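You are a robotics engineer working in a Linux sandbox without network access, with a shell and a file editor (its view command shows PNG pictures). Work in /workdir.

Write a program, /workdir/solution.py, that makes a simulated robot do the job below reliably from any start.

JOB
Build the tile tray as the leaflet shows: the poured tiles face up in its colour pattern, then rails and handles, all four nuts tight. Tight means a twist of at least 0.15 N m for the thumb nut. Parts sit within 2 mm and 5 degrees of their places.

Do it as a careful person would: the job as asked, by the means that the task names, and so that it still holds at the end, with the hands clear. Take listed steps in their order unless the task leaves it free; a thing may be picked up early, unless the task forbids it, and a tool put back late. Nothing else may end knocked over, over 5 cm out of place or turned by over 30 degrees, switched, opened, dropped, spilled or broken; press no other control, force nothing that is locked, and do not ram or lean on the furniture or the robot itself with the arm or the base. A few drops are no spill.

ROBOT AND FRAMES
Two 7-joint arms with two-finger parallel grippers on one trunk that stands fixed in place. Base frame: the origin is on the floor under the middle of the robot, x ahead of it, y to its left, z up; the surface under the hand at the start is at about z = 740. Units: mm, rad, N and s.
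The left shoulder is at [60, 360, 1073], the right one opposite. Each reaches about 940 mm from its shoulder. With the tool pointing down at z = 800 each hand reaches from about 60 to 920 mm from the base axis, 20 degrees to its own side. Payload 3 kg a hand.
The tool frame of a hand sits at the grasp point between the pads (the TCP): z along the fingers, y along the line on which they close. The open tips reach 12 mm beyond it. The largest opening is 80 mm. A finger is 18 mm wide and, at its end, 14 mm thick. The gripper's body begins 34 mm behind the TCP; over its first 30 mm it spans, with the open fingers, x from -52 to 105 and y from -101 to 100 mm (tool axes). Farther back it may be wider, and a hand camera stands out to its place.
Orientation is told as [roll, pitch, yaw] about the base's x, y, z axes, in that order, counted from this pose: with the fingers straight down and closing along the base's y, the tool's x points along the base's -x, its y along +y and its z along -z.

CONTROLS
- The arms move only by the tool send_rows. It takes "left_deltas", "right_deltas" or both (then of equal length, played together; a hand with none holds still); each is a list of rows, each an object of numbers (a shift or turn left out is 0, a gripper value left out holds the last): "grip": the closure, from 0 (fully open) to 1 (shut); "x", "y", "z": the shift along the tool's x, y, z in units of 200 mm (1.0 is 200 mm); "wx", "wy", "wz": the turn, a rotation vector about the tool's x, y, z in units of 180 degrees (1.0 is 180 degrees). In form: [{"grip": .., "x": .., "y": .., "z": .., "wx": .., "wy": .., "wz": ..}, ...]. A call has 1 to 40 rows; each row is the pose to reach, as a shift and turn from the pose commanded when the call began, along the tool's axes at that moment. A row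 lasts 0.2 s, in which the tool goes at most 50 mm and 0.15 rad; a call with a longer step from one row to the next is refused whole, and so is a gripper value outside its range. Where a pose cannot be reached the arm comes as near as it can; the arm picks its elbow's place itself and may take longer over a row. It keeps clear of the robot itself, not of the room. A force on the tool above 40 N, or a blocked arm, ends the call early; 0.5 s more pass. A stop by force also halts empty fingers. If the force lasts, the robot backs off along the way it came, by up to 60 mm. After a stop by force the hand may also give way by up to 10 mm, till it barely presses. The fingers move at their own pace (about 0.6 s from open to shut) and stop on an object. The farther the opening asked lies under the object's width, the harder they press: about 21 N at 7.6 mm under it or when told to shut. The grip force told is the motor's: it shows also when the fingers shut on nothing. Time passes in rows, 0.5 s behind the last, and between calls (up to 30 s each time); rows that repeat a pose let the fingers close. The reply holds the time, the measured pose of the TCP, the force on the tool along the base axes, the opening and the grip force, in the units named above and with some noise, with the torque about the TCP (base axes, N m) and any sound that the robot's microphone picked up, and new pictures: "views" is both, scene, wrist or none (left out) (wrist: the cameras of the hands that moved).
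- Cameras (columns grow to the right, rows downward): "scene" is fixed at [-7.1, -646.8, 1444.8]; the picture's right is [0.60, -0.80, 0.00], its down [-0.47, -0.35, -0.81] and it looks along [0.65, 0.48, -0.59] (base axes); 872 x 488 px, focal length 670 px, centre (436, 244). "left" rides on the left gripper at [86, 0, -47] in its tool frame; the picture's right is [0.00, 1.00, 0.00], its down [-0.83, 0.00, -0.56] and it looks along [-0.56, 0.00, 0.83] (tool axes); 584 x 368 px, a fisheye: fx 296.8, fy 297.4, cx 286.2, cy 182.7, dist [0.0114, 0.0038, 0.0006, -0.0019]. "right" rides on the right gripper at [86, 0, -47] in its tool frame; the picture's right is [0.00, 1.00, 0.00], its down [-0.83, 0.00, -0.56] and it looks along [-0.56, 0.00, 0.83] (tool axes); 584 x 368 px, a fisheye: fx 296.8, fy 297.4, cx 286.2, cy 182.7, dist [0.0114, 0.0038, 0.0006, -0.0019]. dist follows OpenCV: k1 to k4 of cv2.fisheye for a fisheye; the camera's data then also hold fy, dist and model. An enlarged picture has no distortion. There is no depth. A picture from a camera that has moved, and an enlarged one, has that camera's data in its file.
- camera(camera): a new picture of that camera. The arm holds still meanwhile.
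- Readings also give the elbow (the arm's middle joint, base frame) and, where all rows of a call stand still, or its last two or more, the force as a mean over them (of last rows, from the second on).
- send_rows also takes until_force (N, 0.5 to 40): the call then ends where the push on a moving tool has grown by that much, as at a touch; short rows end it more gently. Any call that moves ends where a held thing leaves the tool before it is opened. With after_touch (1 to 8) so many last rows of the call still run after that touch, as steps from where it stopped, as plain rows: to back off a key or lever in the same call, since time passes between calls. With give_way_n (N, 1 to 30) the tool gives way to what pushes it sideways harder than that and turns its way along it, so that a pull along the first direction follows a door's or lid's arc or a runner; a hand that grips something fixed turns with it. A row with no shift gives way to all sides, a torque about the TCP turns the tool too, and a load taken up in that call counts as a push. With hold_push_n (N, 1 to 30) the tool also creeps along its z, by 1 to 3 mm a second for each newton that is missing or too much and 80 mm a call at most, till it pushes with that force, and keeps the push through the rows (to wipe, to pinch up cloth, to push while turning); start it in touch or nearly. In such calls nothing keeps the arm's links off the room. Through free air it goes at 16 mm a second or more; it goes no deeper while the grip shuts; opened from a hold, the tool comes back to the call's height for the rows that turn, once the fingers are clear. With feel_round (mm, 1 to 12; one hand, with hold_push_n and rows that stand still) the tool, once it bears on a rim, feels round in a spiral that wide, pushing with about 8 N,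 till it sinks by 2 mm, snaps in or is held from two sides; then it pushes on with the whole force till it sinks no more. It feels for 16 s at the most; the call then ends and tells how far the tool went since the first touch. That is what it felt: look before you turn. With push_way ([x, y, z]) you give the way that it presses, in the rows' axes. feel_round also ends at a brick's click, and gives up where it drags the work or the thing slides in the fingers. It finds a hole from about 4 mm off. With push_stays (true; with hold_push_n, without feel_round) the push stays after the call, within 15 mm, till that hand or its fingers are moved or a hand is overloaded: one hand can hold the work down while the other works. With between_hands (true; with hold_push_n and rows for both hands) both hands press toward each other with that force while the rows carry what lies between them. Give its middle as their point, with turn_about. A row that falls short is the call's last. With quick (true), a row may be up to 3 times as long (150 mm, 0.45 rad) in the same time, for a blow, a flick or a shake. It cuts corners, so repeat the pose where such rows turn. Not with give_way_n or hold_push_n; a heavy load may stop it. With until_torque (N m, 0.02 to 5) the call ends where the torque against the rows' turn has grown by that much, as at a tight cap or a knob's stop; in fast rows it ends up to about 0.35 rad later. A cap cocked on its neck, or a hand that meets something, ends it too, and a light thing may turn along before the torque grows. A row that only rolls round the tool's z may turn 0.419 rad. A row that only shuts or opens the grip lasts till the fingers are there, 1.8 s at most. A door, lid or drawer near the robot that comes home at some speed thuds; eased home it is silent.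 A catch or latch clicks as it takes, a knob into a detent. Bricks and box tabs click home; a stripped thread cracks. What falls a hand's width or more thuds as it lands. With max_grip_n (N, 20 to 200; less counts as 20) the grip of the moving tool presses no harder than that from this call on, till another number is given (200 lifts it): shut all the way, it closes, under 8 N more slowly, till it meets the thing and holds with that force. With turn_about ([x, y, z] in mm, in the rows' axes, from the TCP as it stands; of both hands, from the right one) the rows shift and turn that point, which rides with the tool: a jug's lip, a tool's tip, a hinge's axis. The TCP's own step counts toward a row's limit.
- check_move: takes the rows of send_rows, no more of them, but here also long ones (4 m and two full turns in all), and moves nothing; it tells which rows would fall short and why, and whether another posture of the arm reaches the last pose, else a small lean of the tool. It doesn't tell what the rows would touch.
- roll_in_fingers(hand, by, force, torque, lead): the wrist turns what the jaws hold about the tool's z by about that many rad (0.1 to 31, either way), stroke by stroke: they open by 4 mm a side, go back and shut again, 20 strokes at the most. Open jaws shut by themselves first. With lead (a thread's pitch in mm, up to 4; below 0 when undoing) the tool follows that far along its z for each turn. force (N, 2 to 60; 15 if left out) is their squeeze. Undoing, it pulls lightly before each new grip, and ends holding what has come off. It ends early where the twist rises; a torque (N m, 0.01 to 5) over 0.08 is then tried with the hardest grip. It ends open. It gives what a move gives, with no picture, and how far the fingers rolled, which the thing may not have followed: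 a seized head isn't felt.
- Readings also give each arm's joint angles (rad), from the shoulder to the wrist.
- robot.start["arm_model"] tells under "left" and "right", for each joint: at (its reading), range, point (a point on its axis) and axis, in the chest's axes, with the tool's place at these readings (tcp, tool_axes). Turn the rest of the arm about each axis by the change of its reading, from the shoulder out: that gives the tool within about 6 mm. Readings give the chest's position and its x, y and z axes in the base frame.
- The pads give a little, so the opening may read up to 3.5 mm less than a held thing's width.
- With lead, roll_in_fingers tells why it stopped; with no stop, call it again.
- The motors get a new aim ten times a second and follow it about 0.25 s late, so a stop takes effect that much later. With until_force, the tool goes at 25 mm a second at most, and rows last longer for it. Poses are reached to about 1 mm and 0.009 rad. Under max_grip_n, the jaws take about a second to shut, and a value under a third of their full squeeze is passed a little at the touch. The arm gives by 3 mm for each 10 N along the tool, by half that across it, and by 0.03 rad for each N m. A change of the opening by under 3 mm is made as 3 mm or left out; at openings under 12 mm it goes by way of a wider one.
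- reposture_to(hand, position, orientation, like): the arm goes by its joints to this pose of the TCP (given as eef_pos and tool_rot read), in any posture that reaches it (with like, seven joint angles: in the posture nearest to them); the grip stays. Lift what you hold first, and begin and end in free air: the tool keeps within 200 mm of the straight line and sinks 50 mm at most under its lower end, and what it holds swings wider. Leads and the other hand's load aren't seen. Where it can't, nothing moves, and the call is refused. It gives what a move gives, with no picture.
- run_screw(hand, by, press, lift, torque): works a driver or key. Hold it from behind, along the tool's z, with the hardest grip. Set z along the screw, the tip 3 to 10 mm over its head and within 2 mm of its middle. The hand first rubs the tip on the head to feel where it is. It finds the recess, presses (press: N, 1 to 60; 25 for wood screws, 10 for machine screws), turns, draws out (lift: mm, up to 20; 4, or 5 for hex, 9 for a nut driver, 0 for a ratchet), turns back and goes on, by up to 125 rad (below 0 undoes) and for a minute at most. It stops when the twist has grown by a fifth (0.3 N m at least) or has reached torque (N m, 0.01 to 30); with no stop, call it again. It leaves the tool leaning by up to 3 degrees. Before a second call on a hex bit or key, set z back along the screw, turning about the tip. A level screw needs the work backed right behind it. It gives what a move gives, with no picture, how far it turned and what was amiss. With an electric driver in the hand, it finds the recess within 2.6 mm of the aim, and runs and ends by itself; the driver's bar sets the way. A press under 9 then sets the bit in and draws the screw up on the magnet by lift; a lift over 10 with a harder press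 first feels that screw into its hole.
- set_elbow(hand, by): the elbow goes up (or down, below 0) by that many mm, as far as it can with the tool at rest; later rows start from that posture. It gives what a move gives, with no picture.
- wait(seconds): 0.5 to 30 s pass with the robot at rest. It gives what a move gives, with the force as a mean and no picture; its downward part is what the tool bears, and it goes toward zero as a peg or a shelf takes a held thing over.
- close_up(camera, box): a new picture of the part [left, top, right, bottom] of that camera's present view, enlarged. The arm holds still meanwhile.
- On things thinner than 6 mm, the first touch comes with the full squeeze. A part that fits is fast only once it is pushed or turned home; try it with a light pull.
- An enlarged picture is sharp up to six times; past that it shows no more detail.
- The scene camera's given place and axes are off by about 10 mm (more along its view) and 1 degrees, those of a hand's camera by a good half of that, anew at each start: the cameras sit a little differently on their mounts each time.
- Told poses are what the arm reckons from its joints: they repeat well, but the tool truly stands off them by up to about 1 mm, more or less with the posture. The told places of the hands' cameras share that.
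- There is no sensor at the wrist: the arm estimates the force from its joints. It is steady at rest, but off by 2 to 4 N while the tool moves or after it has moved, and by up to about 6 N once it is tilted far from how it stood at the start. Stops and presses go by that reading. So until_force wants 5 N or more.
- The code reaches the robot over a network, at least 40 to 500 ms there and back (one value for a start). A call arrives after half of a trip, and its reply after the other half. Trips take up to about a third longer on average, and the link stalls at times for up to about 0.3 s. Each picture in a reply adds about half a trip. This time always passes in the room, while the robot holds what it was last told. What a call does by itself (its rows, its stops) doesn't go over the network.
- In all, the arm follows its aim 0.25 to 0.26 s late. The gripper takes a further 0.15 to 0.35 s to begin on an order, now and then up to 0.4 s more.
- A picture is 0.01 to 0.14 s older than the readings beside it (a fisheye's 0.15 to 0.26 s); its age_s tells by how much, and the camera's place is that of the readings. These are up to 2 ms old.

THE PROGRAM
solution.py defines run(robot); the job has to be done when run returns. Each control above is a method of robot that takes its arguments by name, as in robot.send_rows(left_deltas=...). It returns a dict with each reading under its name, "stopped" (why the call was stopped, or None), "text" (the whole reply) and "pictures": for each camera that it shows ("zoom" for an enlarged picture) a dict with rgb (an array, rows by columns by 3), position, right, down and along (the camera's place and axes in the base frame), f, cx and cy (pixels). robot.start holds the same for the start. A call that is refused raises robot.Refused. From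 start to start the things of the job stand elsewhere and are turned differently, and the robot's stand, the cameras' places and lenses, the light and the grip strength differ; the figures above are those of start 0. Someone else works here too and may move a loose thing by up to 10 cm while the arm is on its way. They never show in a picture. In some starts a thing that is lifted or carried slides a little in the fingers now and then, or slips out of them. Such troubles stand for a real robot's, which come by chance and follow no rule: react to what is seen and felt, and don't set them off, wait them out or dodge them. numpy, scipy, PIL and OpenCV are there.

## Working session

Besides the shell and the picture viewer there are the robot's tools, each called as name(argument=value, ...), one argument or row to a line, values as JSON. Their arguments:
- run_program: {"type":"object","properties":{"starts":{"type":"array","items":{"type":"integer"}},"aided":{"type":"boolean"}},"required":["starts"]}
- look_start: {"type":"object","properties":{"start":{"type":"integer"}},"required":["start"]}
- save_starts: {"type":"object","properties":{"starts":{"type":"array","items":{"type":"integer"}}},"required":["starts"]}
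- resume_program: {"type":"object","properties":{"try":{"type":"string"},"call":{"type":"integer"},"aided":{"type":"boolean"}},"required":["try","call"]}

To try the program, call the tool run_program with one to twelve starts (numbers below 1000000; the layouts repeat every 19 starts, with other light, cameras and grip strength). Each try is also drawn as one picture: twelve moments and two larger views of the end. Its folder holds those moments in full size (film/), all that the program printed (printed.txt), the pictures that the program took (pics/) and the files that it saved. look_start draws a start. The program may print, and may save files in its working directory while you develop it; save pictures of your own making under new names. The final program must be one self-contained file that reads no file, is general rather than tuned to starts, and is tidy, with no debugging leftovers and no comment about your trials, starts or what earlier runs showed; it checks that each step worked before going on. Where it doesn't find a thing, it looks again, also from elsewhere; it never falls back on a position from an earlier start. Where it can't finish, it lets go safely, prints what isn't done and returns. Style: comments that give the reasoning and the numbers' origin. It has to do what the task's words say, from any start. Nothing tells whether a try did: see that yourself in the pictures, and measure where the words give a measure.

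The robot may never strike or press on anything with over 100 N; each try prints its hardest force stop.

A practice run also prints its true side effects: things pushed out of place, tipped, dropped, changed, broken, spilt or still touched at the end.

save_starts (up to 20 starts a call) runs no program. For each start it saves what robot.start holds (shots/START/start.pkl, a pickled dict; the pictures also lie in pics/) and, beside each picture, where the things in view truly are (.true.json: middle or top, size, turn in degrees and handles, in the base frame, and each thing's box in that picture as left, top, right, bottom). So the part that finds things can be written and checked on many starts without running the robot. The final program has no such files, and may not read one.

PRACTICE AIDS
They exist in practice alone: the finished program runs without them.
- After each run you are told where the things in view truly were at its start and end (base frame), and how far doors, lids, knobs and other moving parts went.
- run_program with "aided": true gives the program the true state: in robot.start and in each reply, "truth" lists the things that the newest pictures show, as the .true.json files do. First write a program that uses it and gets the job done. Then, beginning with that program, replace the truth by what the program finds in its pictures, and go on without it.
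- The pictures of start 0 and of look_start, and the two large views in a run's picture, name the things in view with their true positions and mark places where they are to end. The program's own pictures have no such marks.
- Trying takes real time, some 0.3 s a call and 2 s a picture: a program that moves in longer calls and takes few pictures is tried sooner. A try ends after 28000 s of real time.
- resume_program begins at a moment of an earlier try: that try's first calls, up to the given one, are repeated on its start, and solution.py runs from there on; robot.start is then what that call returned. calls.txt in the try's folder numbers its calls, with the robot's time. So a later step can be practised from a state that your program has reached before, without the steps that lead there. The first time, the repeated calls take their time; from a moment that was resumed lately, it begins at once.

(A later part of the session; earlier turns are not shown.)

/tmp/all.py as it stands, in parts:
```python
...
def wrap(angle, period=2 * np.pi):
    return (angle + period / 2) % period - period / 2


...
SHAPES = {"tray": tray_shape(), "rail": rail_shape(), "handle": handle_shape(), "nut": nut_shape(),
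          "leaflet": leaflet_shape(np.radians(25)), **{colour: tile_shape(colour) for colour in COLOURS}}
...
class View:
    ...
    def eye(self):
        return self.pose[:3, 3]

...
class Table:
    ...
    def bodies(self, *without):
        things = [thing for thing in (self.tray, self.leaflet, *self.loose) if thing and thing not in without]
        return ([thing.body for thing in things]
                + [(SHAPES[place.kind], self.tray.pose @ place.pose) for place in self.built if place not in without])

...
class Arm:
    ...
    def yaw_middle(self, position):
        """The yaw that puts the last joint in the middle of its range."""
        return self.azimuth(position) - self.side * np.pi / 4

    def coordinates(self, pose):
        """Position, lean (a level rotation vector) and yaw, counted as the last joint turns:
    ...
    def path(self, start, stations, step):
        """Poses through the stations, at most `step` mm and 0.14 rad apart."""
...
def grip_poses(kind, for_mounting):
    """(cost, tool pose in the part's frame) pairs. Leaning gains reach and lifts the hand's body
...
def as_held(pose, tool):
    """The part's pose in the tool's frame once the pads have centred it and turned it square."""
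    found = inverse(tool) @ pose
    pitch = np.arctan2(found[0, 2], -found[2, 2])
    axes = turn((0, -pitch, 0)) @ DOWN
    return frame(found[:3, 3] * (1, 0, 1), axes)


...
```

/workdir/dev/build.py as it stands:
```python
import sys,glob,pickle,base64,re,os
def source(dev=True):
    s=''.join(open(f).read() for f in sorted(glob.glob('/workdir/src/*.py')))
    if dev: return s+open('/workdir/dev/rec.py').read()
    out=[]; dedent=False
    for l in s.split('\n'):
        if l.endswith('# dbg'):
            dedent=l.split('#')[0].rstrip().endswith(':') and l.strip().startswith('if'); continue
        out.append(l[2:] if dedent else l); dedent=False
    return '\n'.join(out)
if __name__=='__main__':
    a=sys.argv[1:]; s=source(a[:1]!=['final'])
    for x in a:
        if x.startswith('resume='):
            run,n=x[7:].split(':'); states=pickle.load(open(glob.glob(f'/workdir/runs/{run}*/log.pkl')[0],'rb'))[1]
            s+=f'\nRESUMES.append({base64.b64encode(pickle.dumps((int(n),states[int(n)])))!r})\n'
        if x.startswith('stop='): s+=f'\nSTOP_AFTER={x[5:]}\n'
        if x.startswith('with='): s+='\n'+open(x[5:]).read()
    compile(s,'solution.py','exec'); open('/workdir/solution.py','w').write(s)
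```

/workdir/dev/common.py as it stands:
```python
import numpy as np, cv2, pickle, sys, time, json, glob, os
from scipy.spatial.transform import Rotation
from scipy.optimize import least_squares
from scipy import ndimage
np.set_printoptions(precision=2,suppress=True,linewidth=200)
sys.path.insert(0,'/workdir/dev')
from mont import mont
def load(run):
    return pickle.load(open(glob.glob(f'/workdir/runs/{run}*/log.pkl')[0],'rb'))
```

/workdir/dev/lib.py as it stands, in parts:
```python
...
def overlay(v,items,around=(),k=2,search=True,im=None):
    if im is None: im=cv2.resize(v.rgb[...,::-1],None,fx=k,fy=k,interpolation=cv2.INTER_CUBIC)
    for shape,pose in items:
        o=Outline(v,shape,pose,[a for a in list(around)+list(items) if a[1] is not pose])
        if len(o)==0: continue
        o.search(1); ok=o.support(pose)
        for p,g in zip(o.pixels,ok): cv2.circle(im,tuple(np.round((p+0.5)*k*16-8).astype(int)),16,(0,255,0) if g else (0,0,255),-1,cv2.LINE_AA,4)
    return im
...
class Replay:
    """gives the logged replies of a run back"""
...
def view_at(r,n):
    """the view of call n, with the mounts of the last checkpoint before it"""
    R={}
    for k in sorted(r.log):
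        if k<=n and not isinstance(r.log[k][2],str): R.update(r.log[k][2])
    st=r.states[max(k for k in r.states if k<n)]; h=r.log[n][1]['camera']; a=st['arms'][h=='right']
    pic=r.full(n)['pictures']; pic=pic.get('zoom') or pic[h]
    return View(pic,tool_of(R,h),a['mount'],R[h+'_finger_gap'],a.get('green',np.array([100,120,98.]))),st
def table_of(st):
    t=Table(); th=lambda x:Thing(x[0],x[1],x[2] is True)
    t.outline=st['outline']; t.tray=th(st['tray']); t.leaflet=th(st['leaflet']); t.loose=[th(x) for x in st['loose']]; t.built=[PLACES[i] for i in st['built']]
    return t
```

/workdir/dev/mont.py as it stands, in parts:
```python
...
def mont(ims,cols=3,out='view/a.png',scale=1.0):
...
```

run_program(
  starts=[300,301,302,303,304,305],
)

```text
start 300: the program ran to its end; ended at 1556 s after 530 calls; force stops 0; side effects: none; picture: runs/026_start300/film.png
truly, at the start (base frame, mm): tray base middle [645.0, -20.0, 760.0], turned -90.0 degrees; poured tile middle [599.0, 201.0, 744.0], turned -86.0 degrees; poured tile middle [546.0, 515.0, 744.0], turned -23.0 degrees; poured tile middle [783.0, 479.0, 744.0], turned 100.0 degrees; poured tile middle [508.0, 390.0, 744.0], turned 19.0 degrees; poured tile middle [791.0, 51.0, 744.0], turned -5.0 degrees; poured tile middle [480.0, 272.0, 744.0], turned -101.0 degrees; poured tile middle [469.0, 196.0, 744.0], turned -119.0 degrees; poured tile middle [639.0, 501.0, 744.0], turned 85.0 degrees; poured tile middle [922.0, 260.0, 744.0], turned 163.0 degrees; poured tile middle [467.0, 101.0, 744.0], turned -14.0 degrees; poured tile middle [630.0, 383.0, 744.0], turned -130.0 degrees; poured tile middle [698.0, 238.0, 744.0], turned -141.0 degrees; side rail middle [630.0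, -189.0, 748.0], turned -175.0 degrees; tray handle middle [711.0, -297.0, 758.0], turned -84.0 degrees; side rail middle [625.0, -252.0, 748.0], turned 0.0 degrees
truly, at the end (base frame, mm): tray base middle [640.0, -27.0, 760.0], turned -90.0 degrees; poured tile middle [588.0, -107.0, 756.0], turned -180.0 degrees; poured tile middle [640.0, 53.0, 756.0], turned 0.0 degrees; poured tile middle [694.0, -53.0, 756.0], turned 0.0 degrees; poured tile middle [587.0, 52.0, 756.0], turned -89.0 degrees; poured tile middle [693.0, 0.0, 756.0], turned -90.0 degrees; poured tile middle [641.0, 0.0, 756.0], turned -90.0 degrees; poured tile middle [641.0, -53.0, 756.0], turned -90.0 degrees; poured tile middle [641.0, -106.0, 756.0], turned 90.0 degrees; poured tile middle [694.0, -106.0, 756.0], turned 90.0 degrees; poured tile middle [587.0, -1.0, 756.0], turned 1.0 degrees; poured tile middle [588.0, -54.0, 756.0], turned -89.0 degrees; poured tile middle [693.0, 53.0, 756.0], turned -90.0 degrees; side rail middle [548.0, -29.0, 760.0], turned -90.0 degrees; tray handle middle [641.0, -147.0, 786.0], turned -90.0 degrees; side rail middle [734.0, -26.0, 760.0], turned 90.0 degrees
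mishap at 12 rail stopped in row 4 (right hand): the held thing left the tool; the comma
mishap at 12 rail the part won't go into its place
mending 16 nut
mending 16 nut
mending 16 nut
mending 16 nut
mending 16 nut
Not finished, since a nut won't run down its stud. Still to be mounted: {'nut': 4}

start 301: the program ran to its end; ended at 1740 s after 598 calls; force stops 0; side effects: none; picture: runs/026_start301/film.png
truly, at the start (base frame, mm): tray base middle [665.0, 82.0, 760.0], turned 171.0 degrees; poured tile middle [526.0, 378.0, 744.0], turned -2.0 degrees; poured tile middle [637.0, 353.0, 744.0], turned -56.0 degrees; poured tile middle [546.0, 613.0, 744.0], turned -151.0 degrees; poured tile middle [694.0, 459.0, 744.0], turned 125.0 degrees; poured tile middle [471.0, 175.0, 744.0], turned -7.0 degrees; poured tile middle [640.0, 611.0, 744.0], turned -106.0 degrees; poured tile middle [559.0, 257.0, 744.0], turned 138.0 degrees; poured tile middle [701.0, 262.0, 744.0], turned -70.0 degrees; poured tile middle [780.0, 327.0, 744.0], turned 121.0 degrees; poured tile middle [880.0, 495.0, 744.0], turned -16.0 degrees; poured tile middle [514.0, 457.0, 744.0], turned -89.0 degrees; poured tile middle [786.0, 452.0, 744.0], turned -173.0 degrees; side rail middle [475.0, -114.0, 748.0], turned 87.0 degrees; tray handle middle [699.0, -171.0, 758.0], turned -83.0 degrees; side rail middle [683.0, -107.0, 748.0], turned 179.0 degrees
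truly, at the end (base frame, mm): tray base middle [584.0, -22.0, 760.0], turned 171.0 degrees; poured tile middle [654.0, -86.0, 756.0], turned -9.0 degrees; poured tile middle [566.0, 35.0, 756.0], turned 171.0 degrees; poured tile middle [558.0, -17.0, 756.0], turned 81.0 degrees; poured tile middle [497.0, -61.0, 756.0], turned 81.0 degrees; poured tile middle [601.0, -78.0, 756.0], turned -9.0 degrees; poured tile middle [610.0, -25.0, 756.0], turned -99.0 degrees; poured tile middle [550.0, -70.0, 756.0], turned 171.0 degrees; poured tile middle [662.0, -34.0, 756.0], turned -99.0 degrees; poured tile middle [671.0, 18.0, 756.0], turned 81.0 degrees; poured tile middle [618.0, 27.0, 756.0], turned -9.0 degrees; poured tile middle [505.0, -9.0, 756.0], turned -99.0 degrees; poured tile middle [514.0, 43.0, 756.0], turned -9.0 degrees; side rail middle [599.0, 70.0, 760.0], turned 171.0 degrees; tray handle middle [702.0, -41.0, 786.0], turned -9.0 degrees; side rail middle [569.0, -113.0, 760.0], turned -9.0 degrees
mishap at 0 orange stopped in row 9 (right hand): the held thing left the tool; the comma
mishap at 7 magenta the part won't go into its place
mishap at 7 magenta stopped in row 5 (left hand): the held thing left the tool; the comman
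mending 18 nut

start 302: the program ran to its end; ended at 1716 s after 768 calls; force stops 1, the hardest at 40 N; side effects: none; picture: runs/026_start302/film.png
truly, at the start (base frame, mm): tray base middle [723.0, 72.0, 760.0], turned -95.0 degrees; poured tile middle [897.0, 493.0, 744.0], turned -110.0 degrees; poured tile middle [581.0, 552.0, 744.0], turned -82.0 degrees; poured tile middle [622.0, 469.0, 744.0], turned -115.0 degrees; poured tile middle [916.0, 301.0, 744.0], turned -65.0 degrees; poured tile middle [567.0, 180.0, 744.0], turned 2.0 degrees; poured tile middle [576.0, 259.0, 744.0], turned -34.0 degrees; poured tile middle [511.0, 7.0, 744.0], turned 79.0 degrees; poured tile middle [787.0, 450.0, 744.0], turned 84.0 degrees; poured tile middle [750.0, 295.0, 744.0], turned 23.0 degrees; poured tile middle [520.0, 335.0, 744.0], turned -173.0 degrees; poured tile middle [508.0, 476.0, 744.0], turned -12.0 degrees; poured tile middle [662.0, 376.0, 744.0], turned 135.0 degrees; side rail middle [675.0, -100.0, 748.0], turned 0.0 degrees; tray handle middle [733.0, -403.0, 758.0], turned -9.0 degrees; side rail middle [616.0, -149.0, 748.0], turned -173.0 degrees
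truly, at the end (base frame, mm): tray base middle [668.0, 59.0, 760.0], turned -94.0 degrees; poured tile middle [726.0, 134.0, 756.0], turned 176.0 degrees; poured tile middle [722.0, 82.0, 756.0], turned 176.0 degrees; poured tile middle [718.0, 29.0, 756.0], turned -94.0 degrees; poured tile middle [715.0, -24.0, 756.0], turned 176.0 degrees; poured tile middle [613.0, 37.0, 756.0], turned -95.0 degrees; poured tile middle [665.0, 33.0, 756.0], turned -4.0 degrees; poured tile middle [617.0, 90.0, 756.0], turned 86.0 degrees; poured tile middle [661.0, -20.0, 756.0], turned 86.0 degrees; poured tile middle [620.0, 143.0, 756.0], turned -94.0 degrees; poured tile middle [669.0, 85.0, 756.0], turned 86.0 degrees; poured tile middle [673.0, 138.0, 756.0], turned -4.0 degrees; poured tile middle [609.0, -16.0, 756.0], turned -4.0 degrees; side rail middle [760.0, 53.0, 760.0], turned -94.0 degrees; tray handle middle [659.0, -60.0, 786.0], turned -94.0 degrees; side rail middle [576.0, 66.0, 760.0], turned -94.0 degrees
mishap at 17 nut the part doesn't show in the fingers
mishap at 17 nut the part doesn't show in the fingers
mishap at 17 nut the part doesn't show in the fingers
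mishap at 18 nut the part won't go into its place
mishap at 18 nut the part doesn't show in the fingers
mishap at 18 nut the part won't go into its place

start 303: the program ran to its end; ended at 1595 s after 569 calls; force stops 0; side effects: none; picture: runs/026_start303/film.png
truly, at the start (base frame, mm): tray base middle [631.0, 134.0, 760.0], turned -95.0 degrees; poured tile middle [803.0, 351.0, 744.0], turned 101.0 degrees; poured tile middle [870.0, 433.0, 744.0], turned 78.0 degrees; poured tile middle [492.0, 671.0, 744.0], turned 61.0 degrees; poured tile middle [540.0, 485.0, 744.0], turned 156.0 degrees; poured tile middle [471.0, 181.0, 744.0], turned 11.0 degrees; poured tile middle [864.0, 514.0, 744.0], turned 130.0 degrees; poured tile middle [464.0, 79.0, 744.0], turned -179.0 degrees; poured tile middle [508.0, 333.0, 744.0], turned 8.0 degrees; poured tile middle [672.0, 349.0, 744.0], turned 177.0 degrees; poured tile middle [738.0, 436.0, 744.0], turned -23.0 degrees; poured tile middle [458.0, 469.0, 744.0], turned 43.0 degrees; poured tile middle [767.0, 593.0, 744.0], turned 92.0 degrees; side rail middle [667.0, -33.0, 748.0], turned -2.0 degrees; tray handle middle [605.0, -255.0, 758.0], turned 91.0 degrees; side rail middle [598.0, -119.0, 748.0], turned -4.0 degrees
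truly, at the end (base frame, mm): tray base middle [625.0, 134.0, 760.0], turned -93.0 degrees; poured tile middle [568.0, 56.0, 756.0], turned -3.0 degrees; poured tile middle [679.0, 157.0, 756.0], turned -3.0 degrees; poured tile middle [626.0, 160.0, 756.0], turned -93.0 degrees; poured tile middle [675.0, 51.0, 756.0], turned 177.0 degrees; poured tile middle [571.0, 109.0, 756.0], turned -93.0 degrees; poured tile middle [677.0, 104.0, 756.0], turned -3.0 degrees; poured tile middle [573.0, 162.0, 756.0], turned 87.0 degrees; poured tile middle [621.0, 54.0, 756.0], turned -93.0 degrees; poured tile middle [576.0, 215.0, 756.0], turned 87.0 degrees; poured tile middle [624.0, 107.0, 756.0], turned -3.0 degrees; poured tile middle [628.0, 213.0, 756.0], turned -93.0 degrees; poured tile middle [682.0, 210.0, 756.0], turned -3.0 degrees; side rail middle [531.0, 138.0, 760.0], turned -93.0 degrees; tray handle middle [630.0, 253.0, 786.0], turned -93.0 degrees; side rail middle [718.0, 129.0, 760.0], turned -93.0 degrees
mishap at 16 nut the part doesn't show in the fingers
mishap at 17 nut the part doesn't show in the fingers
mending 17 nut
mishap at 18 nut the left arm fell short
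mishap at 18 nut the left arm fell short
mishap at 18 nut the left arm fell short
mishap at 18 nut the left arm fell short
mishap at 18 nut the left arm fell short
mishap at 18 nut the left arm fell short
mishap at 18 nut the left arm fell short
mishap at 18 nut the left arm fell short
mishap at 18 nut the left arm fell short
Not finished, since the left arm fell short. Still to be mounted: {'nut': 2}
The left hand couldn't be put away: the left arm fell short
The left hand couldn't be put away: the left arm fell short
The left hand couldn't be put away: the left arm fell short

start 304: the program ran to its end; ended at 863 s after 441 calls; force stops 1, the hardest at 40 N; side effects: none; picture: runs/026_start304/film.png
truly, at the start (base frame, mm): tray base middle [635.0, 30.0, 760.0], turned 85.0 degrees; poured tile middle [640.0, 378.0, 744.0], turned 14.0 degrees; poured tile middle [797.0, 369.0, 744.0], turned -32.0 degrees; poured tile middle [475.0, 525.0, 744.0], turned -27.0 degrees; poured tile middle [776.0, 273.0, 744.0], turned 26.0 degrees; poured tile middle [538.0, 256.0, 744.0], turned 136.0 degrees; poured tile middle [469.0, 413.0, 744.0], turned -130.0 degrees; poured tile middle [467.0, -1.0, 744.0], turned 31.0 degrees; poured tile middle [572.0, 451.0, 744.0], turned 171.0 degrees; poured tile middle [692.0, 565.0, 744.0], turned 84.0 degrees; poured tile middle [666.0, 495.0, 744.0], turned -83.0 degrees; poured tile middle [556.0, 340.0, 744.0], turned -103.0 degrees; poured tile middle [696.0, 260.0, 744.0], turned -92.0 degrees; side rail middle [731.0, -405.0, 748.0], turned 90.0 degrees; tray handle middle [564.0, -237.0, 758.0], turned -90.0 degrees; side rail middle [625.0, -202.0, 748.0], turned 0.0 degrees
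truly, at the end (base frame, mm): tray base middle [624.0, 40.0, 760.0], turned 96.0 degrees; poured tile middle [668.0, 125.0, 756.0], turned -84.0 degrees; poured tile middle [616.0, 119.0, 756.0], turned 6.0 degrees; poured tile middle [680.0, 20.0, 756.0], turned -174.0 degrees; poured tile middle [563.0, 113.0, 756.0], turned -84.0 degrees; poured tile middle [574.0, 8.0, 756.0], turned -174.0 degrees; poured tile middle [627.0, 14.0, 756.0], turned 96.0 degrees; poured tile middle [569.0, 60.0, 756.0], turned 96.0 degrees; poured tile middle [674.0, 72.0, 756.0], turned -174.0 degrees; poured tile middle [686.0, -33.0, 756.0], turned 96.0 degrees; poured tile middle [621.0, 66.0, 756.0], turned -83.0 degrees; poured tile middle [633.0, -39.0, 756.0], turned -84.0 degrees; poured tile middle [580.0, -44.0, 756.0], turned -174.0 degrees; side rail middle [532.0, 30.0, 760.0], turned 96.0 degrees; tray handle middle [637.0, -79.0, 786.0], turned -84.0 degrees; side rail middle [717.0, 50.0, 760.0], turned -84.0 degrees
mishap at 16 nut the part doesn't show in the fingers
mishap at 16 nut the right arm fell short
mishap at 16 nut the right arm fell short
mishap at 16 nut the right arm fell short
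mishap at 16 nut the right arm fell short
mishap at 16 nut the right arm fell short
mishap at 16 nut the right arm fell short
mishap at 16 nut the right arm fell short
mishap at 16 nut the right arm fell short
Not finished, since the right arm fell short. Still to be mounted: {'nut': 4}
The right hand couldn't be put away: the right arm fell short
The right hand couldn't be put away: the right arm fell short
The right hand couldn't be put away: the right arm fell short

start 305: the program ran to its end; ended at 1730 s after 717 calls; force stops 0; side effects: none; picture: runs/026_start305/film.png
truly, at the start (base frame, mm): tray base middle [733.0, 77.0, 760.0], turned -96.0 degrees; poured tile middle [904.0, 465.0, 744.0], turned 84.0 degrees; poured tile middle [638.0, 285.0, 744.0], turned 120.0 degrees; poured tile middle [531.0, 9.0, 744.0], turned -149.0 degrees; poured tile middle [557.0, 336.0, 744.0], turned -7.0 degrees; poured tile middle [563.0, 203.0, 744.0], turned 173.0 degrees; poured tile middle [534.0, 549.0, 744.0], turned -59.0 degrees; poured tile middle [865.0, 282.0, 744.0], turned -175.0 degrees; poured tile middle [636.0, 524.0, 744.0], turned -129.0 degrees; poured tile middle [844.0, 367.0, 744.0], turned -52.0 degrees; poured tile middle [709.0, 373.0, 744.0], turned 46.0 degrees; poured tile middle [785.0, 273.0, 744.0], turned -78.0 degrees; poured tile middle [761.0, 543.0, 744.0], turned 132.0 degrees; side rail middle [667.0, -113.0, 748.0], turned 0.0 degrees; tray handle middle [599.0, -217.0, 758.0], turned -94.0 degrees; side rail middle [675.0, -152.0, 748.0], turned 0.0 degrees
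truly, at the end (base frame, mm): tray base middle [669.0, 60.0, 760.0], turned -97.0 degrees; poured tile middle [731.0, 132.0, 756.0], turned -7.0 degrees; poured tile middle [659.0, -19.0, 756.0], turned -7.0 degrees; poured tile middle [619.0, 92.0, 756.0], turned 83.0 degrees; poured tile middle [625.0, 144.0, 756.0], turned -7.0 degrees; poured tile middle [613.0, 40.0, 756.0], turned 173.0 degrees; poured tile middle [672.0, 86.0, 756.0], turned 173.0 degrees; poured tile middle [718.0, 27.0, 756.0], turned 83.0 degrees; poured tile middle [724.0, 79.0, 756.0], turned 83.0 degrees; poured tile middle [712.0, -26.0, 756.0], turned 173.0 degrees; poured tile middle [665.0, 33.0, 756.0], turned -97.0 degrees; poured tile middle [678.0, 139.0, 756.0], turned 173.0 degrees; poured tile middle [607.0, -13.0, 756.0], turned -7.0 degrees; side rail middle [576.0, 70.0, 760.0], turned -97.0 degrees; tray handle middle [655.0, -59.0, 786.0], turned -97.0 degrees; side rail middle [761.0, 49.0, 760.0], turned -97.0 degrees
mishap at 0 orange stopped in row 4 (right hand): the held thing left the tool; the comma
mishap at 0 orange the fingers met something on their way down
mishap at 0 orange stopped in row 4 (left hand): the held thing left the tool; the comman
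mishap at 14 handle stopped in row 4 (right hand): the held thing left the tool; the comma
mishap at 16 nut the part won't go into its place
mishap at 16 nut stopped in row 6 (left hand): the held thing left the tool; the comman
```

```bash
cd /workdir; cat > dev/tr.sh <<'E'
#!/bin/bash
# tr.sh RUN FROM_PATTERN N : notes of a trace
grep -A${4:-900} -m1 "$2" /workdir/runs/$1*/trace.txt | grep "^##" | grep -v "checkpoint\|  stud 1.0\|  part True" | cut -c3-${W:-130} | head -$3
E
chmod +x dev/tr.sh; echo 300; dev/tr.sh 026_start300 "PLACE 16" 40; echo 304;  grep -A48 -m1 "PLACE 16" runs/026_start304/trace.txt | cut -c1-170; ls runs/026_start301/film
```

```text
300
 === PLACE 16 nut
 pick nut right [ 799.69 -195.67  740.  ] cost 0.33 lean 0.00 swing 0.55
   picked 0.31 [-0.83 -0.01  0.01] [0. 0. 0.]
   held 0.37 [-0.05 -0.   -0.03] [0. 0. 0.] loose 0.38 [-0.02  0.   -0.07] [0. 0. 0.]
   held 0.51 [-0.09 -0.   -0.08] [0. 0. 0.] loose 0.49 [ 0.11  0.   -0.24] [0. 0. 0.]
   tray 0.50 [644.3  -19.79 740.04] 90.34 moved 2.32
   stud 0.87 [0.04 0.32]
   nut [-0.1   0.46 -2.89] [0. 0. 2.]
   rolled 18.68 None [ 551.7 -139.4  792. ]
   rolled 15.71 None [ 552.  -139.8  790.8]
   rolled 4.75 it turns too hard, or the strokes slip, at about 0.24 N m [ 552.4 -140.5  791.4]
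   tray 0.73 [645.03 -20.78 739.55] 90.09 moved 2.21
   seated 0.73 0.97 1.83 [-0.27  0.91  1.56] [0. 0. 0.] 0.72
   rolled 11.92 None [ 552.2 -141.2  790.3]
   rolled 8.55 None [ 551.7 -141.1  790.7]
   rolled 10.51 None [ 550.5 -141.2  791.3]
   rolled 16.75 None [ 550.1 -140.7  792.1]
   tray 0.72 [643.29 -21.67 739.61] 89.99 moved 2.22
   seated 0.71 0.97 1.61 [-0.26  0.94  1.27] [0. 0. 0.] 0.74
   rolled 11.45 None [ 549.6 -141.3  789.8]
   rolled 13.12 None [ 548.9 -143.   790.9]
   rolled 12.60 None [ 549.1 -144.1  791.4]
   rolled 15.74 None [ 549.6 -144.8  791.5]
   tray 0.76 [642.31 -24.58 739.35] 90.50 moved 4.36
   seated 0.75 0.97 2.20 [-0.11  1.44  1.66] [0. 0. 0.] 0.76
   rolled 16.23 None [ 549.2 -146.2  790. ]
   rolled 10.47 None [ 549.4 -146.1  789.3]
   rolled 3.25 it turns too hard, or the strokes slip, at about 0.28 N m [ 549.9 -147.   789.5]
   tray 0.76 [641.7  -26.02 739.65] 90.56 moved 1.76
   seated 0.77 0.94 1.97 [-0.65  1.3   1.33] [0. 0. 0.] 0.77
   rolled 7.96 it turns too hard, or the strokes slip, at about 0.25 N m [ 547.8 -146.6  790.2]
   tray 0.78 [641.19 -26.48 739.59] 90.32 moved 1.39
   seated 0.76 0.97 1.83 [-0.77  1.18  1.17] [0. 0. 0.] 0.76
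304
## === PLACE 16 nut
## checkpoint 360 real 636
## pick nut right [ 521.28 -147.76  740.  ] cost 0.32 lean 0.00 swing 0.19
361 send_rows right=13 (3.3) 514.9 [520.8, -147.4, 831.5] [0.004, -0.004, -0.001] [1.2, 0.3, 1.8] 79.9 0.0
362 camera camer=right (1.1)
363 close_up camer=right box=[252, 144, 320, 219] (1.2)
##   part True [ 521.36 -147.2   740.02] -1.42 moved [0.08 0.56 0.02]
364 send_rows right=1 (1.6) 517.7 [520.8, -147.0, 831.5] [0.002, -0.004, 0.0] [1.1, 0.2, 1.7] 36.7 0.0
365 send_rows right=2 (0.9) 518.9 [521.7, -146.3, 776.9] [0.002, -0.002, -0.026] [0.8, 0.3, 1.4] 36.7 0.0
366 send_rows right=3 until=9 (1.4) 520.4 [521.0, -147.4, 756.6] [0.002, -0.002, -0.026] [1.4, 0.5, 1.3] 36.7 0.0
367 send_rows right=1 (1.4) 521.8 [521.1, -147.4, 756.6] [0.002, -0.002, -0.026] [1.4, 0.5, 1.2] 19.8 41.5
368 close_up camer=right box=[214, 259, 361, 361] (1.3)
##   picked 0.25 [-0.92 -0.02 -0.01] [0. 0. 0.]
369 send_rows right=4 (2.5) 523.8 [521.1, -147.4, 791.8] [0.002, -0.002, -0.026] [1.1, 0.4, 0.5] 19.8 41.4
370 close_up camer=right box=[214, 259, 361, 361] (1.3)
##   held 0.12 [-0.15  0.02 -0.13] [0. 0. 0.] loose 0.24 [-0.02 -0.04 -0.51] [0. 0. 0.]
## !!! MISHAP the part doesn't show in the fingers
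371 wait secon=0.5 (1.7) 525.5 [521.1, -147.4, 791.7] [0.002, -0.002, -0.026] [1.2, 0.4, 0.5] 19.8 40.9
372 wait secon=0.5 (1.7) 526.7 [521.1, -147.4, 791.7] [0.002, -0.002, -0.026] [1.1, 0.4, 0.5] 19.8 40.9
373 send_rows right=3 (1.9) 528.0 [520.8, -147.5, 827.4] [0.002, -0.002, -0.026] [1.3, 0.9, 0.4] 19.8 41.6
374 send_rows right=4 (2.4) 529.8 [519.6, -199.5, 826.3] [-0.005, 0.002, -0.004] [0.4, 0.0, 0.0] 19.8 40.9
375 camera camer=right (1.2)
## set down nut [ 520. -200.  740.]
376 send_rows right=5 (2.7) 532.0 [520.0, -199.4, 776.8] [-0.005, 0.002, -0.004] [1.1, -1.6, 1.9] 19.8 40.8
377 send_rows right=4 until=6 (2.9) 534.0 [520.1, -199.7, 756.2] [0.002, -0.001, 0.005] [1.2, -0.5, 2.0] 19.8 40.9 stopped in row 4 (right hand): the force on the tool ch
378 send_rows right=1 (1.5) 535.4 [520.1, -199.7, 756.2] [0.002, -0.001, 0.005] [1.1, -0.5, 1.9] 28.8 0.0
379 send_rows right=1 (0.9) 536.3 [519.7, -200.1, 785.5] [0.002, -0.002, 0.007] [1.4, -0.4, -0.6] 28.8 0.0
380 send_rows right=11 (2.5) 539.3 [699.0, -250.3, 1070.4] [-0.005, 0.098, -0.005] [0.6, 0.7, 0.7] 14.0 0.1
381 camera camer=right (1.3)
382 send_rows right=6 (1.8) 541.8 [599.2, -429.8, 1071.2] [0.002, 0.197, -0.003] [0.2, 0.4, 0.9] 14.0 0.1
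383 camera camer=right (1.0)
384 send_rows right=6 (1.8) 544.3 [469.7, -269.8, 1070.4] [-0.003, 0.249, -0.002] [0.0, 0.7, 1.7] 14.0 0.0
385 camera camer=right (1.2)
386 send_rows right=9 (2.1) 547.3 [639.8, -539.8, 1069.7] [-0.002, 0.0, 0.0] [0.9, 0.0, 0.3] 14.0 0.2
387 reposture_to hand=right posit=[640.0, -540.0, 1070.0] orien=[0, 0, 0] like=[-0.3, 0.18, 0.0, 1.84, 0.0, 1.13, -0.3] (1.5) 548.9 [639.7, -540.0, 1070.1] [0.0, 0.002, 0
    TEXT stops so far: 1, the hardest at 40 N
388 send_rows left_=8 (2.2) 551.5 [699.4, 250.1, 1069.9] [0.0, 0.101, -0.003] [0.5, 0.4, 0.3] 14.0 0.1
389 camera camer=left (1.0)
390 send_rows left_=6 (1.5) 553.9 [599.6, 430.2, 1069.8] [0.004, 0.199, 0.005] [-0.1, 0.2, 0.1] 14.0 0.1
391 camera camer=left (1.0)
392 send_rows left_=6 (1.1) 556.2 [469.4, 269.9, 1070.1] [0.004, 0.246, 0.0] [0.9, 0.7, 0.5] 14.0 0.1
393 camera camer=left (0.9)
## survey True {}
## checkpoint 393 real 693
## pick nut right [ 522.93 -432.05  740.  ] cost 0.15 lean 0.00 swing 0.02
394 send_rows left_=9 (2.2) 561.3 [640.1, 540.4, 1068.9] [-0.004, 0.003, -0.002] [-1.4, -0.8, -0.2] 14.0 0.2
395 send_rows right=8 (1.5) 563.7 [523.4, -431.6, 832.1] [0.002, -0.004, 0.059] [0.9, -0.3, 0.9] 79.9 0.1
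396 camera camer=right (0.9)
397 close_up camer=right box=[255, 140, 322, 215] (1.2)
00_0s.png
01_48s.png
02_90s.png
03_142s.png
04_224s.png
05_317s.png
06_493s.png
07_655s.png
08_846s.png
09_1105s.png
10_1377s.png
11_1740s.png
```

```bash
cd /workdir; grep -B22 -A4 -m1 "fell short" runs/026_start304/trace.txt | cut -c1-200; grep -B14 -A3 -m1 "fell short" runs/026_start303/trace.txt | cut -c1-200; grep -h "TEXT" runs/026_start300/trace.txt | grep -i roll | sed -n '1p;3p;4p' | cut -c1-600
```

```text
##   held 0.54 [ 0.08 -0.03  0.03] [0. 0. 0.] loose 0.56 [ 0.52 -0.1  -0.15] [0. 0. 0.]
##   tray 0.59 [623.22  40.75 740.32] 95.58 moved 1.40
##   stud 1.00 [-0.09  0.05]
407 send_rows right=1 (3.3) 579.5 [542.2, -85.4, 801.5] [-0.002, 0.005, 1.141] [0.8, -0.7, 0.3] 19.4 41.3
408 send_rows right=11 until=5 (4.4) 581.9 [542.1, -86.4, 794.7] [-0.002, 0.005, 1.141] [0.4, -0.3, 1.0] 19.4 40.7 stopped in row 9 (right hand): the force on the tool changed by as much as was asked;
##   nut [-0.11 -0.04 -3.95] [2. 1. 4.]
409 roll_in_fingers hand=right by=25 torqu=0.3 lead=1.0 (115.8) 644.8 [542.8, -87.2, 790.8] [-0.012, 0.002, -1.841] [1.3, -0.8, 0.6] 32.0 0.1
    TEXT stops so far: 1, the hardest at 40 N | fingers rolled: 18.675 | strokes: 7
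##   rolled 18.68 None [542.8 -87.2 790.8]
410 roll_in_fingers hand=right by=25 torqu=0.3 lead=1.0 (108.9) 705.7 [542.7, -87.9, 787.7] [-0.003, 0.003, -1.864] [1.2, -0.5, 0.8] 32.0 0.1
    TEXT stops so far: 1, the hardest at 40 N | fingers rolled: 15.708 | strokes: 6
##   rolled 15.71 None [542.7 -87.9 787.7]
411 roll_in_fingers hand=right by=25 torqu=0.3 lead=1.0 (98.7) 766.5 [543.4, -88.3, 786.5] [-0.009, 0.011, -1.866] [0.5, -0.5, 0.7] 32.0 0.1
    TEXT stops so far: 1, the hardest at 40 N | fingers rolled: 12.566 | strokes: 7
##   rolled 12.57 None [543.4 -88.3 786.5]
412 roll_in_fingers hand=right by=25 torqu=0.3 lead=1.0 (88.8) 827.5 [543.6, -88.8, 786.8] [-0.002, 0.016, -1.866] [0.7, -1.4, -1.0] 32.0 0.0
    TEXT stops so far: 1, the hardest at 40 N | fingers rolled: 15.708 | strokes: 6
##   rolled 15.71 None [543.6 -88.8 786.8]
413 send_rows right=1 (1.4) 828.5 [543.6, -88.8, 786.8] [-0.002, 0.016, -1.866] [0.7, -1.4, -1.0] 32.0 0.0
414 send_rows right=1 (1.2) 829.5 [543.8, -89.0, 810.9] [-0.004, 0.016, -1.866] [1.0, -1.1, -1.3] 32.0 0.1
## checkpoint 414 real 1140
415 send_rows right=16 (2.6) 831.9 [544.2, -87.6, 835.8] [-0.007, 0.007, -2.361] [0.5, -0.5, 0.9] 79.9 0.1
## !!! MISHAP the right arm fell short
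416 wait secon=0.5 (1.1) 833.2 [543.6, -88.3, 835.6] [-0.007, 0.007, -2.361] [0.9, -0.3, 0.8] 79.9 0.0
417 wait secon=0.5 (1.1) 834.4 [543.6, -88.3, 835.6] [-0.007, 0.007, -2.361] [0.9, -0.3, 0.8] 79.9 0.0
418 send_rows right=3 (1.1) 835.9 [543.3, -88.2, 895.8] [-0.007, 0.007, -2.361] [0.9, 0.6, 1.0] 79.9 0.1
419 send_rows right=30 (1.3) 836.9 [543.4, -88.3, 895.6] [-0.007, 0.007, -2.361] [0.7, 0.7, 1.2] 79.9 0.1
##   rolled 18.85 None [542.1 259.5 791.4]
536 roll_in_fingers hand=left by=25 torqu=0.3 lead=1.0 (92.5) 1430.2 [538.9, 258.0, 788.9] [0.007, 0.005, 1.967] [0.8, -0.2, -0.8] 31.9 0.0
    TEXT fingers rolled: 18.85 | strokes: 7
##   rolled 18.85 None [538.9 258.  788.9]
537 roll_in_fingers hand=left by=25 torqu=0.3 lead=1.0 (77.1) 1492.4 [538.4, 259.0, 790.3] [-0.002, -0.012, -0.972] [-0.1, -0.5, 0.1] 31.9 0.0
    TEXT fingers rolled: 9.233 | strokes: 7
##   rolled 9.23 None [538.4 259.  790.3]
538 roll_in_fingers hand=left by=25 torqu=0.3 lead=1.0 (85.3) 1563.0 [537.1, 257.4, 794.6] [0.0, 0.012, 2.007] [2.1, -1.1, -1.0] 31.7 0.1
    TEXT fingers rolled: 19.024 | strokes: 7
##   rolled 19.02 None [537.1 257.4 794.6]
539 send_rows left_=1 (0.5) 1563.8 [537.1, 257.4, 794.6] [0.0, 0.012, 2.007] [2.1, -1.1, -1.0] 31.7 0.1
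540 send_rows left_=1 (0.6) 1564.7 [536.6, 257.2, 819.2] [0.0, 0.012, 2.007] [0.8, -0.1, -0.7] 31.7 0.1
## checkpoint 540 real 2098
541 send_rows left_=18 (1.3) 1566.7 [553.6, 302.9, 864.6] [-0.005, 0.014, 1.681] [0.5, -1.5, -0.4] 31.7 0.2
## !!! MISHAP the left arm fell short
542 wait secon=0.5 (0.6) 1567.8 [639.6, -540.7, 1069.3] [0.004, 0.0, 0.002] [-0.8, 0.6, 1.1] 14.3 0.0
543 wait secon=0.5 (0.6) 1568.9 [639.6, -540.7, 1069.2] [0.004, 0.0, 0.002] [-0.8, 0.6, 1.1] 14.3 0.1
544 send_rows left_=14 (0.7) 1569.9 [554.1, 303.8, 864.7] [-0.004, 0.014, 1.672] [1.4, -0.4, -0.8] 31.7 0.1
    TEXT fingers rolled: 18.675 | strokes: 7
    TEXT fingers rolled: 4.747 | strokes: 4 | stopped: it turns too hard, or the strokes slip, at about 0.24 N m
    TEXT fingers rolled: 11.921 | strokes: 9
```

```bash
cd /workdir; cat > /tmp/t.py <<'E'
import sys; sys.path.insert(0,'/workdir/dev')
from lib import *
import re
ims=[]
for run in ('026_start302','026_start303','026_start304','026_start305'):
    r=Replay(run); L=open(r.dir+'trace.txt').read().split('\n'); n=0; kind=''
    for l in L:
        if re.match(r'\d+ ',l): n=int(l.split()[0])
        if l.startswith('## pick'): kind=l.split()[2]
        if kind=='nut' and "doesn't show in" in l and len(ims)<6:
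            v,st=view_at(r,n); held=as_held(np.eye(4),grip_poses('nut',True)[0][1])
            ims.append(overlay(v,[(SHAPES['nut'],v.tool@held)],table_of(st).bodies()[:1],k=1)[100:500])
    f=[x[2]['left_grip_force'] for x in r.log.values() if not isinstance(x[2],str)]; g=[x[2]['right_grip_force'] for x in r.log.values() if not isinstance(x[2],str)]
    tz=np.array([x[2]['left_wrist_torque'] for x in r.log.values() if not isinstance(x[2],str) and x[2]['left_grip_force']<2])
    print(run,max(f),max(g),np.percentile(tz[:,2],[0,5,50,95,100]))
    a=Arm(r,dict(r.start),'right'); D=[]
    for x in r.log.values():
        if not isinstance(x[2],str):
            a.readings.update(x[2]); p=a.pose; D.append((a.coordinates(p)[5]-a.yaw_middle(p[:3,3]),x[2]['right_joint angles'][6]))
    D=np.array(D); print('   twist+j7',np.percentile(wrap(D[:,0]+D[:,1]),[0,5,50,95,100]),D[:,1].min(),D[:,1].max())
print(r.start['arm_model']['right']['joints'][6] if 'joints' in r.start['arm_model']['right'] else r.start['arm_model']['right'].keys())
mont(ims,3)
E
python3 /tmp/t.py; for s in 302 305; do echo $s; W=110 dev/tr.sh 026_start$s "PLACE 16" 200 | grep -v "tray\|stud\|survey\|set down" | grep -B7 "won't go" | head -30; done
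```

```text
302
   nut [1.39 0.39 0.99] [ 3. -4. -3.]
   held 0.46 [ 0.02  0.03 -0.01] [0. 0. 0.] loose 0.45 [ 0.29  0.07 -0.17] [0. 0. 0.]
   nut [ 0.11 -0.69  0.23] [-5.  3.  1.]
   held 0.49 [ 0.02  0.02 -0.02] [0. 0. 0.] loose 0.49 [ 0.33  0.06 -0.19] [0. 0. 0.]
   nut [0.18 0.21 0.85] [ 7. -2. -0.]
   held 0.46 [ 0.03  0.02 -0.01] [0. 0. 0.] loose 0.46 [ 0.31  0.06 -0.16] [0. 0. 0.]
   nut [-0.4  -0.31  0.28] [-5.  3.  1.]
 !!! MISHAP the part won't go into its place
--
   nut [ 0.51 -0.57  0.28] [ 2.  1. -1.]
   held 0.42 [ 0.01  0.02 -0.01] [0. 0. 0.] loose 0.44 [ 0.2   0.05 -0.11] [0. 0. 0.]
   nut [0.37 0.23 1.06] [-0.  2.  1.]
   held 0.41 [ 0.01  0.02 -0.01] [0. 0. 0.] loose 0.40 [ 0.2   0.05 -0.11] [0. 0. 0.]
   nut [-0.23  0.47  0.85] [-2.  2.  1.]
   held 0.43 [ 0.02  0.01 -0.01] [0. 0. 0.] loose 0.44 [ 0.19  0.03 -0.1 ] [0. 0. 0.]
   nut [-0.04  0.31  0.79] [ 5. -3. -0.]
 !!! MISHAP the part won't go into its place
305
   nut [ 0.36 -0.49  0.01] [3. 0. 4.]
   held 0.51 [-0.    0.02 -0.01] [0. 0. 0.] loose 0.49 [ 0.06  0.05 -0.05] [0. 0. 0.]
   nut [ 0.05 -0.39  0.18] [ 3. -0. -1.]
   held 0.49 [0.01 0.02 0.  ] [0. 0. 0.] loose 0.47 [ 0.11  0.05 -0.03] [0. 0. 0.]
   nut [0.58 0.52 0.36] [ 2. -0. -2.]
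   held 0.47 [0.02 0.02 0.01] [0. 0. 0.] loose 0.47 [0.05 0.05 0.02] [0. 0. 0.]
   nut [ 0.02 -0.59 -0.26] [ 0.  2. -3.]
 !!! MISHAP the part won't go into its placeTraceback (most recent call last):
  File "/tmp/t.py", line 13, in <module>
    f=[x[2]['left_grip_force'] for x in r.log.values() if not isinstance(x[2],str)]; g=[x[2]['right_grip_force'] for x in r.log.values() if not isinstance(x[2],str)]
       ~~~~^^^^^^^^^^^^^^^^^^^
KeyError: 'left_grip_force'
```

View /workdir/view/a.png

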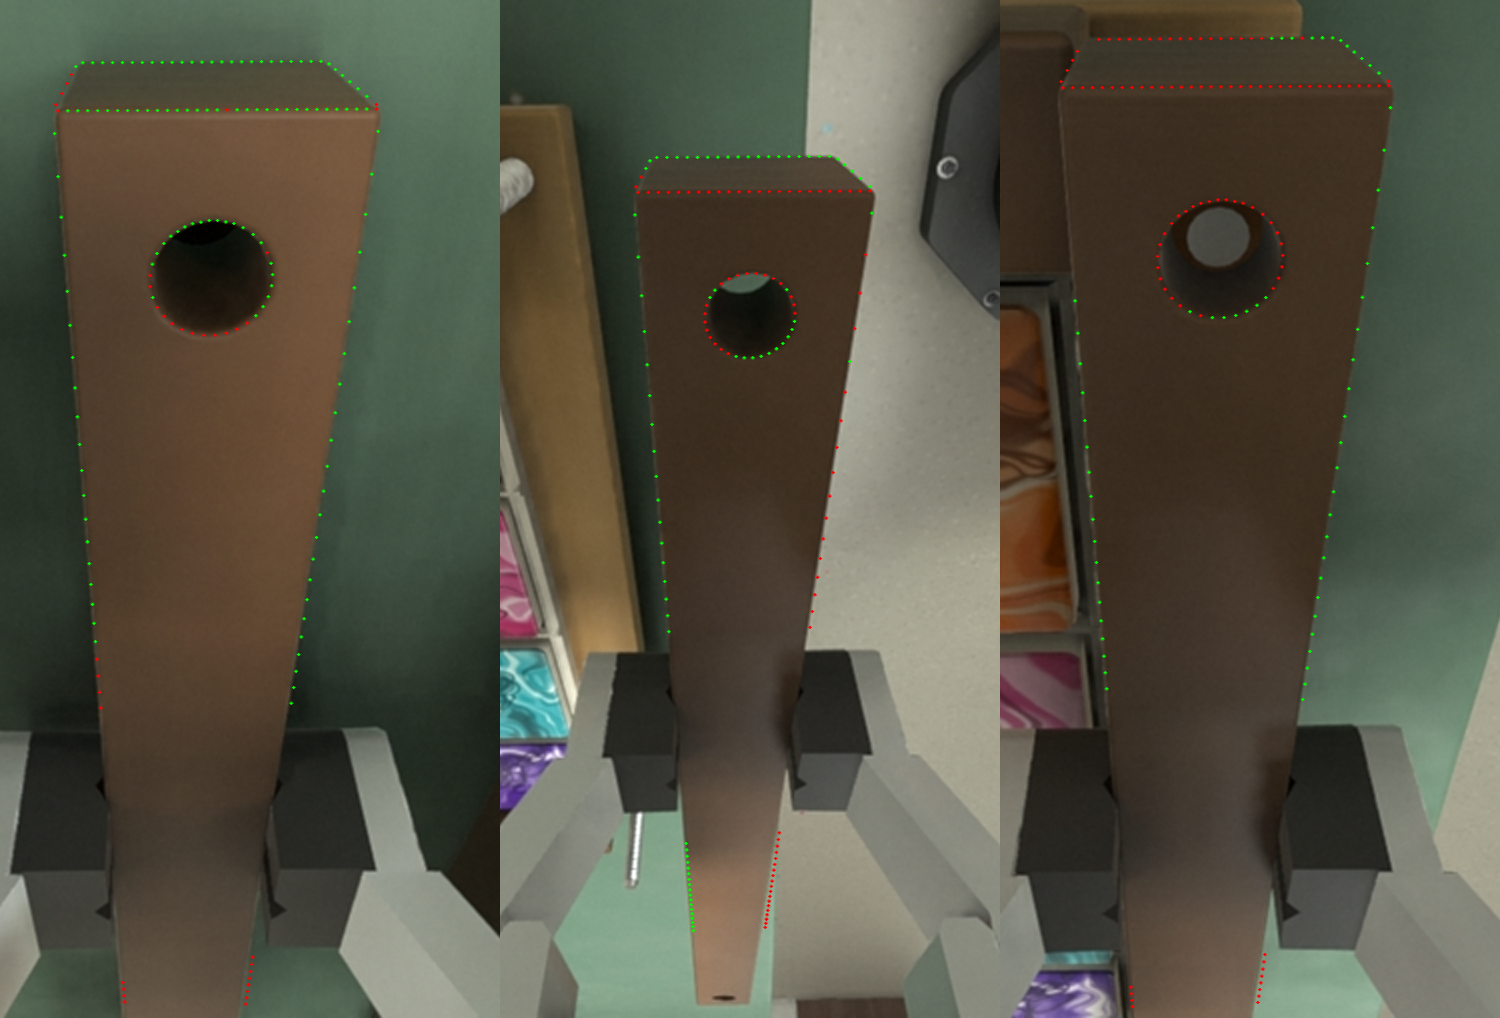

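```bash
cd /workdir; sed -i "s/if not isinstance(x\[2\],str)\]/if not isinstance(x[2],str) and 'left_grip_force' in x[2]]/g; s/if not isinstance(x\[2\],str) and x\[2\]\['left_grip_force'\]<2/if not isinstance(x[2],str) and x[2].get('left_grip_force',9)<2/; s/if not isinstance(x\[2\],str):/if not isinstance(x[2],str) and 'right_joint angles' in x[2]:/" /tmp/t.py; python3 /tmp/t.py && echo ok; for s in 302 305; do echo $s; W=110 dev/tr.sh 026_start$s "PLACE 16" 200 | grep "pick\|   nut\|MISH" | cut -c1-60 | paste -sd' ' | sed 's/ pick nut/\npick nut/g; s/\[0. 0. 0.\]//g; s/  */ /g' | cut -c1-200; done
```

```text
026_start302 36.8 36.7 [-0.21 -0.07  0.08  0.22  0.3 ]
   twist+j7 [-1.14 -0.82 -0.8  -0.57 -0.44] -2.007 2.075
026_start303 22.7 22.5 [-0.08  0.05  0.19  0.37  0.47]
   twist+j7 [-1.09 -0.79 -0.79 -0.62 -0.36] -2.182 2.075
026_start304 41.7 41.7 [-0.12 -0.07  0.04  0.13  0.25]
   twist+j7 [-1.59 -1.59 -0.79 -0.64 -0.48] -2.646 2.084
026_start305 40.8 40.6 [-0.24 -0.18 -0.01  0.15  0.31]
   twist+j7 [-1.01 -0.82 -0.79 -0.54 -0.49] -1.703 2.063
dict_keys(['at', 'range', 'point', 'axis', 'slides', 'tcp', 'tool_axes'])
ok
302

pick nut right [ 652.2 -320.25 740. ] cost 0.21 lean 0.0 picked 0.38 [-1.49 0.01 -0. ] nut [-0.12 -0.4 -3.04] [-2. 0. -4.] 
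pick nut right [ 641.49 -279.42 740. ] cost -0.02 lean 0. picked 0.34 [-0.57 0.01 0. ] 
pick nut left [ 580.08 -199.98 740. ] cost 0.88 lean 0.00 picked 0.25 [-1.89 -0.03 -0.01] !!! MISHAP the part doesn't show in the fingers 
pick nut left [ 580.23 -179.81 740. ] cost 0.71 lean 0.00 picked 0.24 [-1.25 -0.02 -0.01] !!! MISHAP the part doesn't show in the fingers 
pick nut left [ 600.42 -179.3 740. ] cost 0.84 lean 0.00 picked 0.23 [-1.33 -0.02 -0.01] !!! MISHAP the part doesn't show in the fingers 
pick nut left [ 602.3 -199.36 740. ] cost 1.25 lean 0.00 picked 0.23 [-1.42 -0.02 -0.01] nut [ 0.48 -0.55 -4.51] [2. 0. 0.] 
pick nut right [ 593.39 -322.11 740. ] cost 0.21 lean 0.0 picked 0.38 [-1.01 0.01 -0. ] nut [1.39 0.39 0.99] [ 3. -4. -3.] nut [ 0.11 -0.69 0.23] [-5. 3. 1.] nut [0.18 0.21 0.85] [ 7. -2. -0.] nut [-0
pick nut left [499.1 180.38 740. ] cost 0.08 lean 0.00 sw picked 0.24 [-1.58 -0.03 -0.01] !!! MISHAP the part doesn't show in the fingers 
pick nut right [ 793.97 -318.18 740. ] cost 0.35 lean 0.0 picked 0.39 [-0.04 0.03 0. ] nut [ 0.51 -0.57 0.28] [ 2. 1. -1.] nut [0.37 0.23 1.06] [-0. 2. 1.] nut [-0.23 0.47 0.85] [-2. 2. 1.] nut [-0.04
pick nut left [498.71 199.1 740. ] cost 0.06 lean 0.00 sw picked 0.29 [-1.19 -0.03 -0.01] nut [-0.14 -0.22 -3.44] [ 3. -1. -0.] 
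pick nut right [519.13 123.23 740. ] cost 0.67 lean 0.00 s picked 0.36 [-1.82 0.03 -0.01] nut [-0.86 0.27 -1.94] [0. 1. 1.] nut [ 0.23 -0.03 -0.33] [-7. 1. -5.] nut [ 0.01 -0.47 -2.82] [0. 1. 2.]
305

pick nut right [ 675.44 -306.4 740. ] cost 0.23 lean 0.0 picked 0.35 [-0.5 0.01 0. ] nut [ 0.36 -0.49 0.01] [3. 0. 4.] nut [ 0.05 -0.39 0.18] [ 3. -0. -1.] nut [0.58 0.52 0.36] [ 2. -0. -2.] nut [ 0.0
pick nut left [520.13 59.56 740. ] cost 0.22 lean 0.00 sw picked 0.34 [-0.8 0. 0. ] !!! MISHAP stopped in row 6 (left hand): the held thing lef 
pick nut right [ 499.81 -159.26 740. ] cost 0.14 lean 0.0 picked 0.31 [-0.11 -0. 0. ] nut [ 0.13 -0.55 -2.92] [-2. -2. -4.] 
pick nut left [538.41 27.3 740. ] cost 0.51 lean 0.00 sw picked 0.34 [-0.34 -0.01 0. ] nut [-0.37 -0.38 -3.99] [-0. -2. 5.] 
pick nut right [ 804.68 -347.78 740. ] cost 0.28 lean 0.0 picked 0.31 [-0.28 -0. 0. ] nut [-0.74 -0.42 -3.38] [-2. 0. -3.] 
pick nut right [ 736.32 -201.87 740. ] cost 0.42 lean 0.0 picked 0.27 [-0.39 0. 0. ] nut [ 0.01 0.05 -3.6 ] [ 2. 2. -4.]
```

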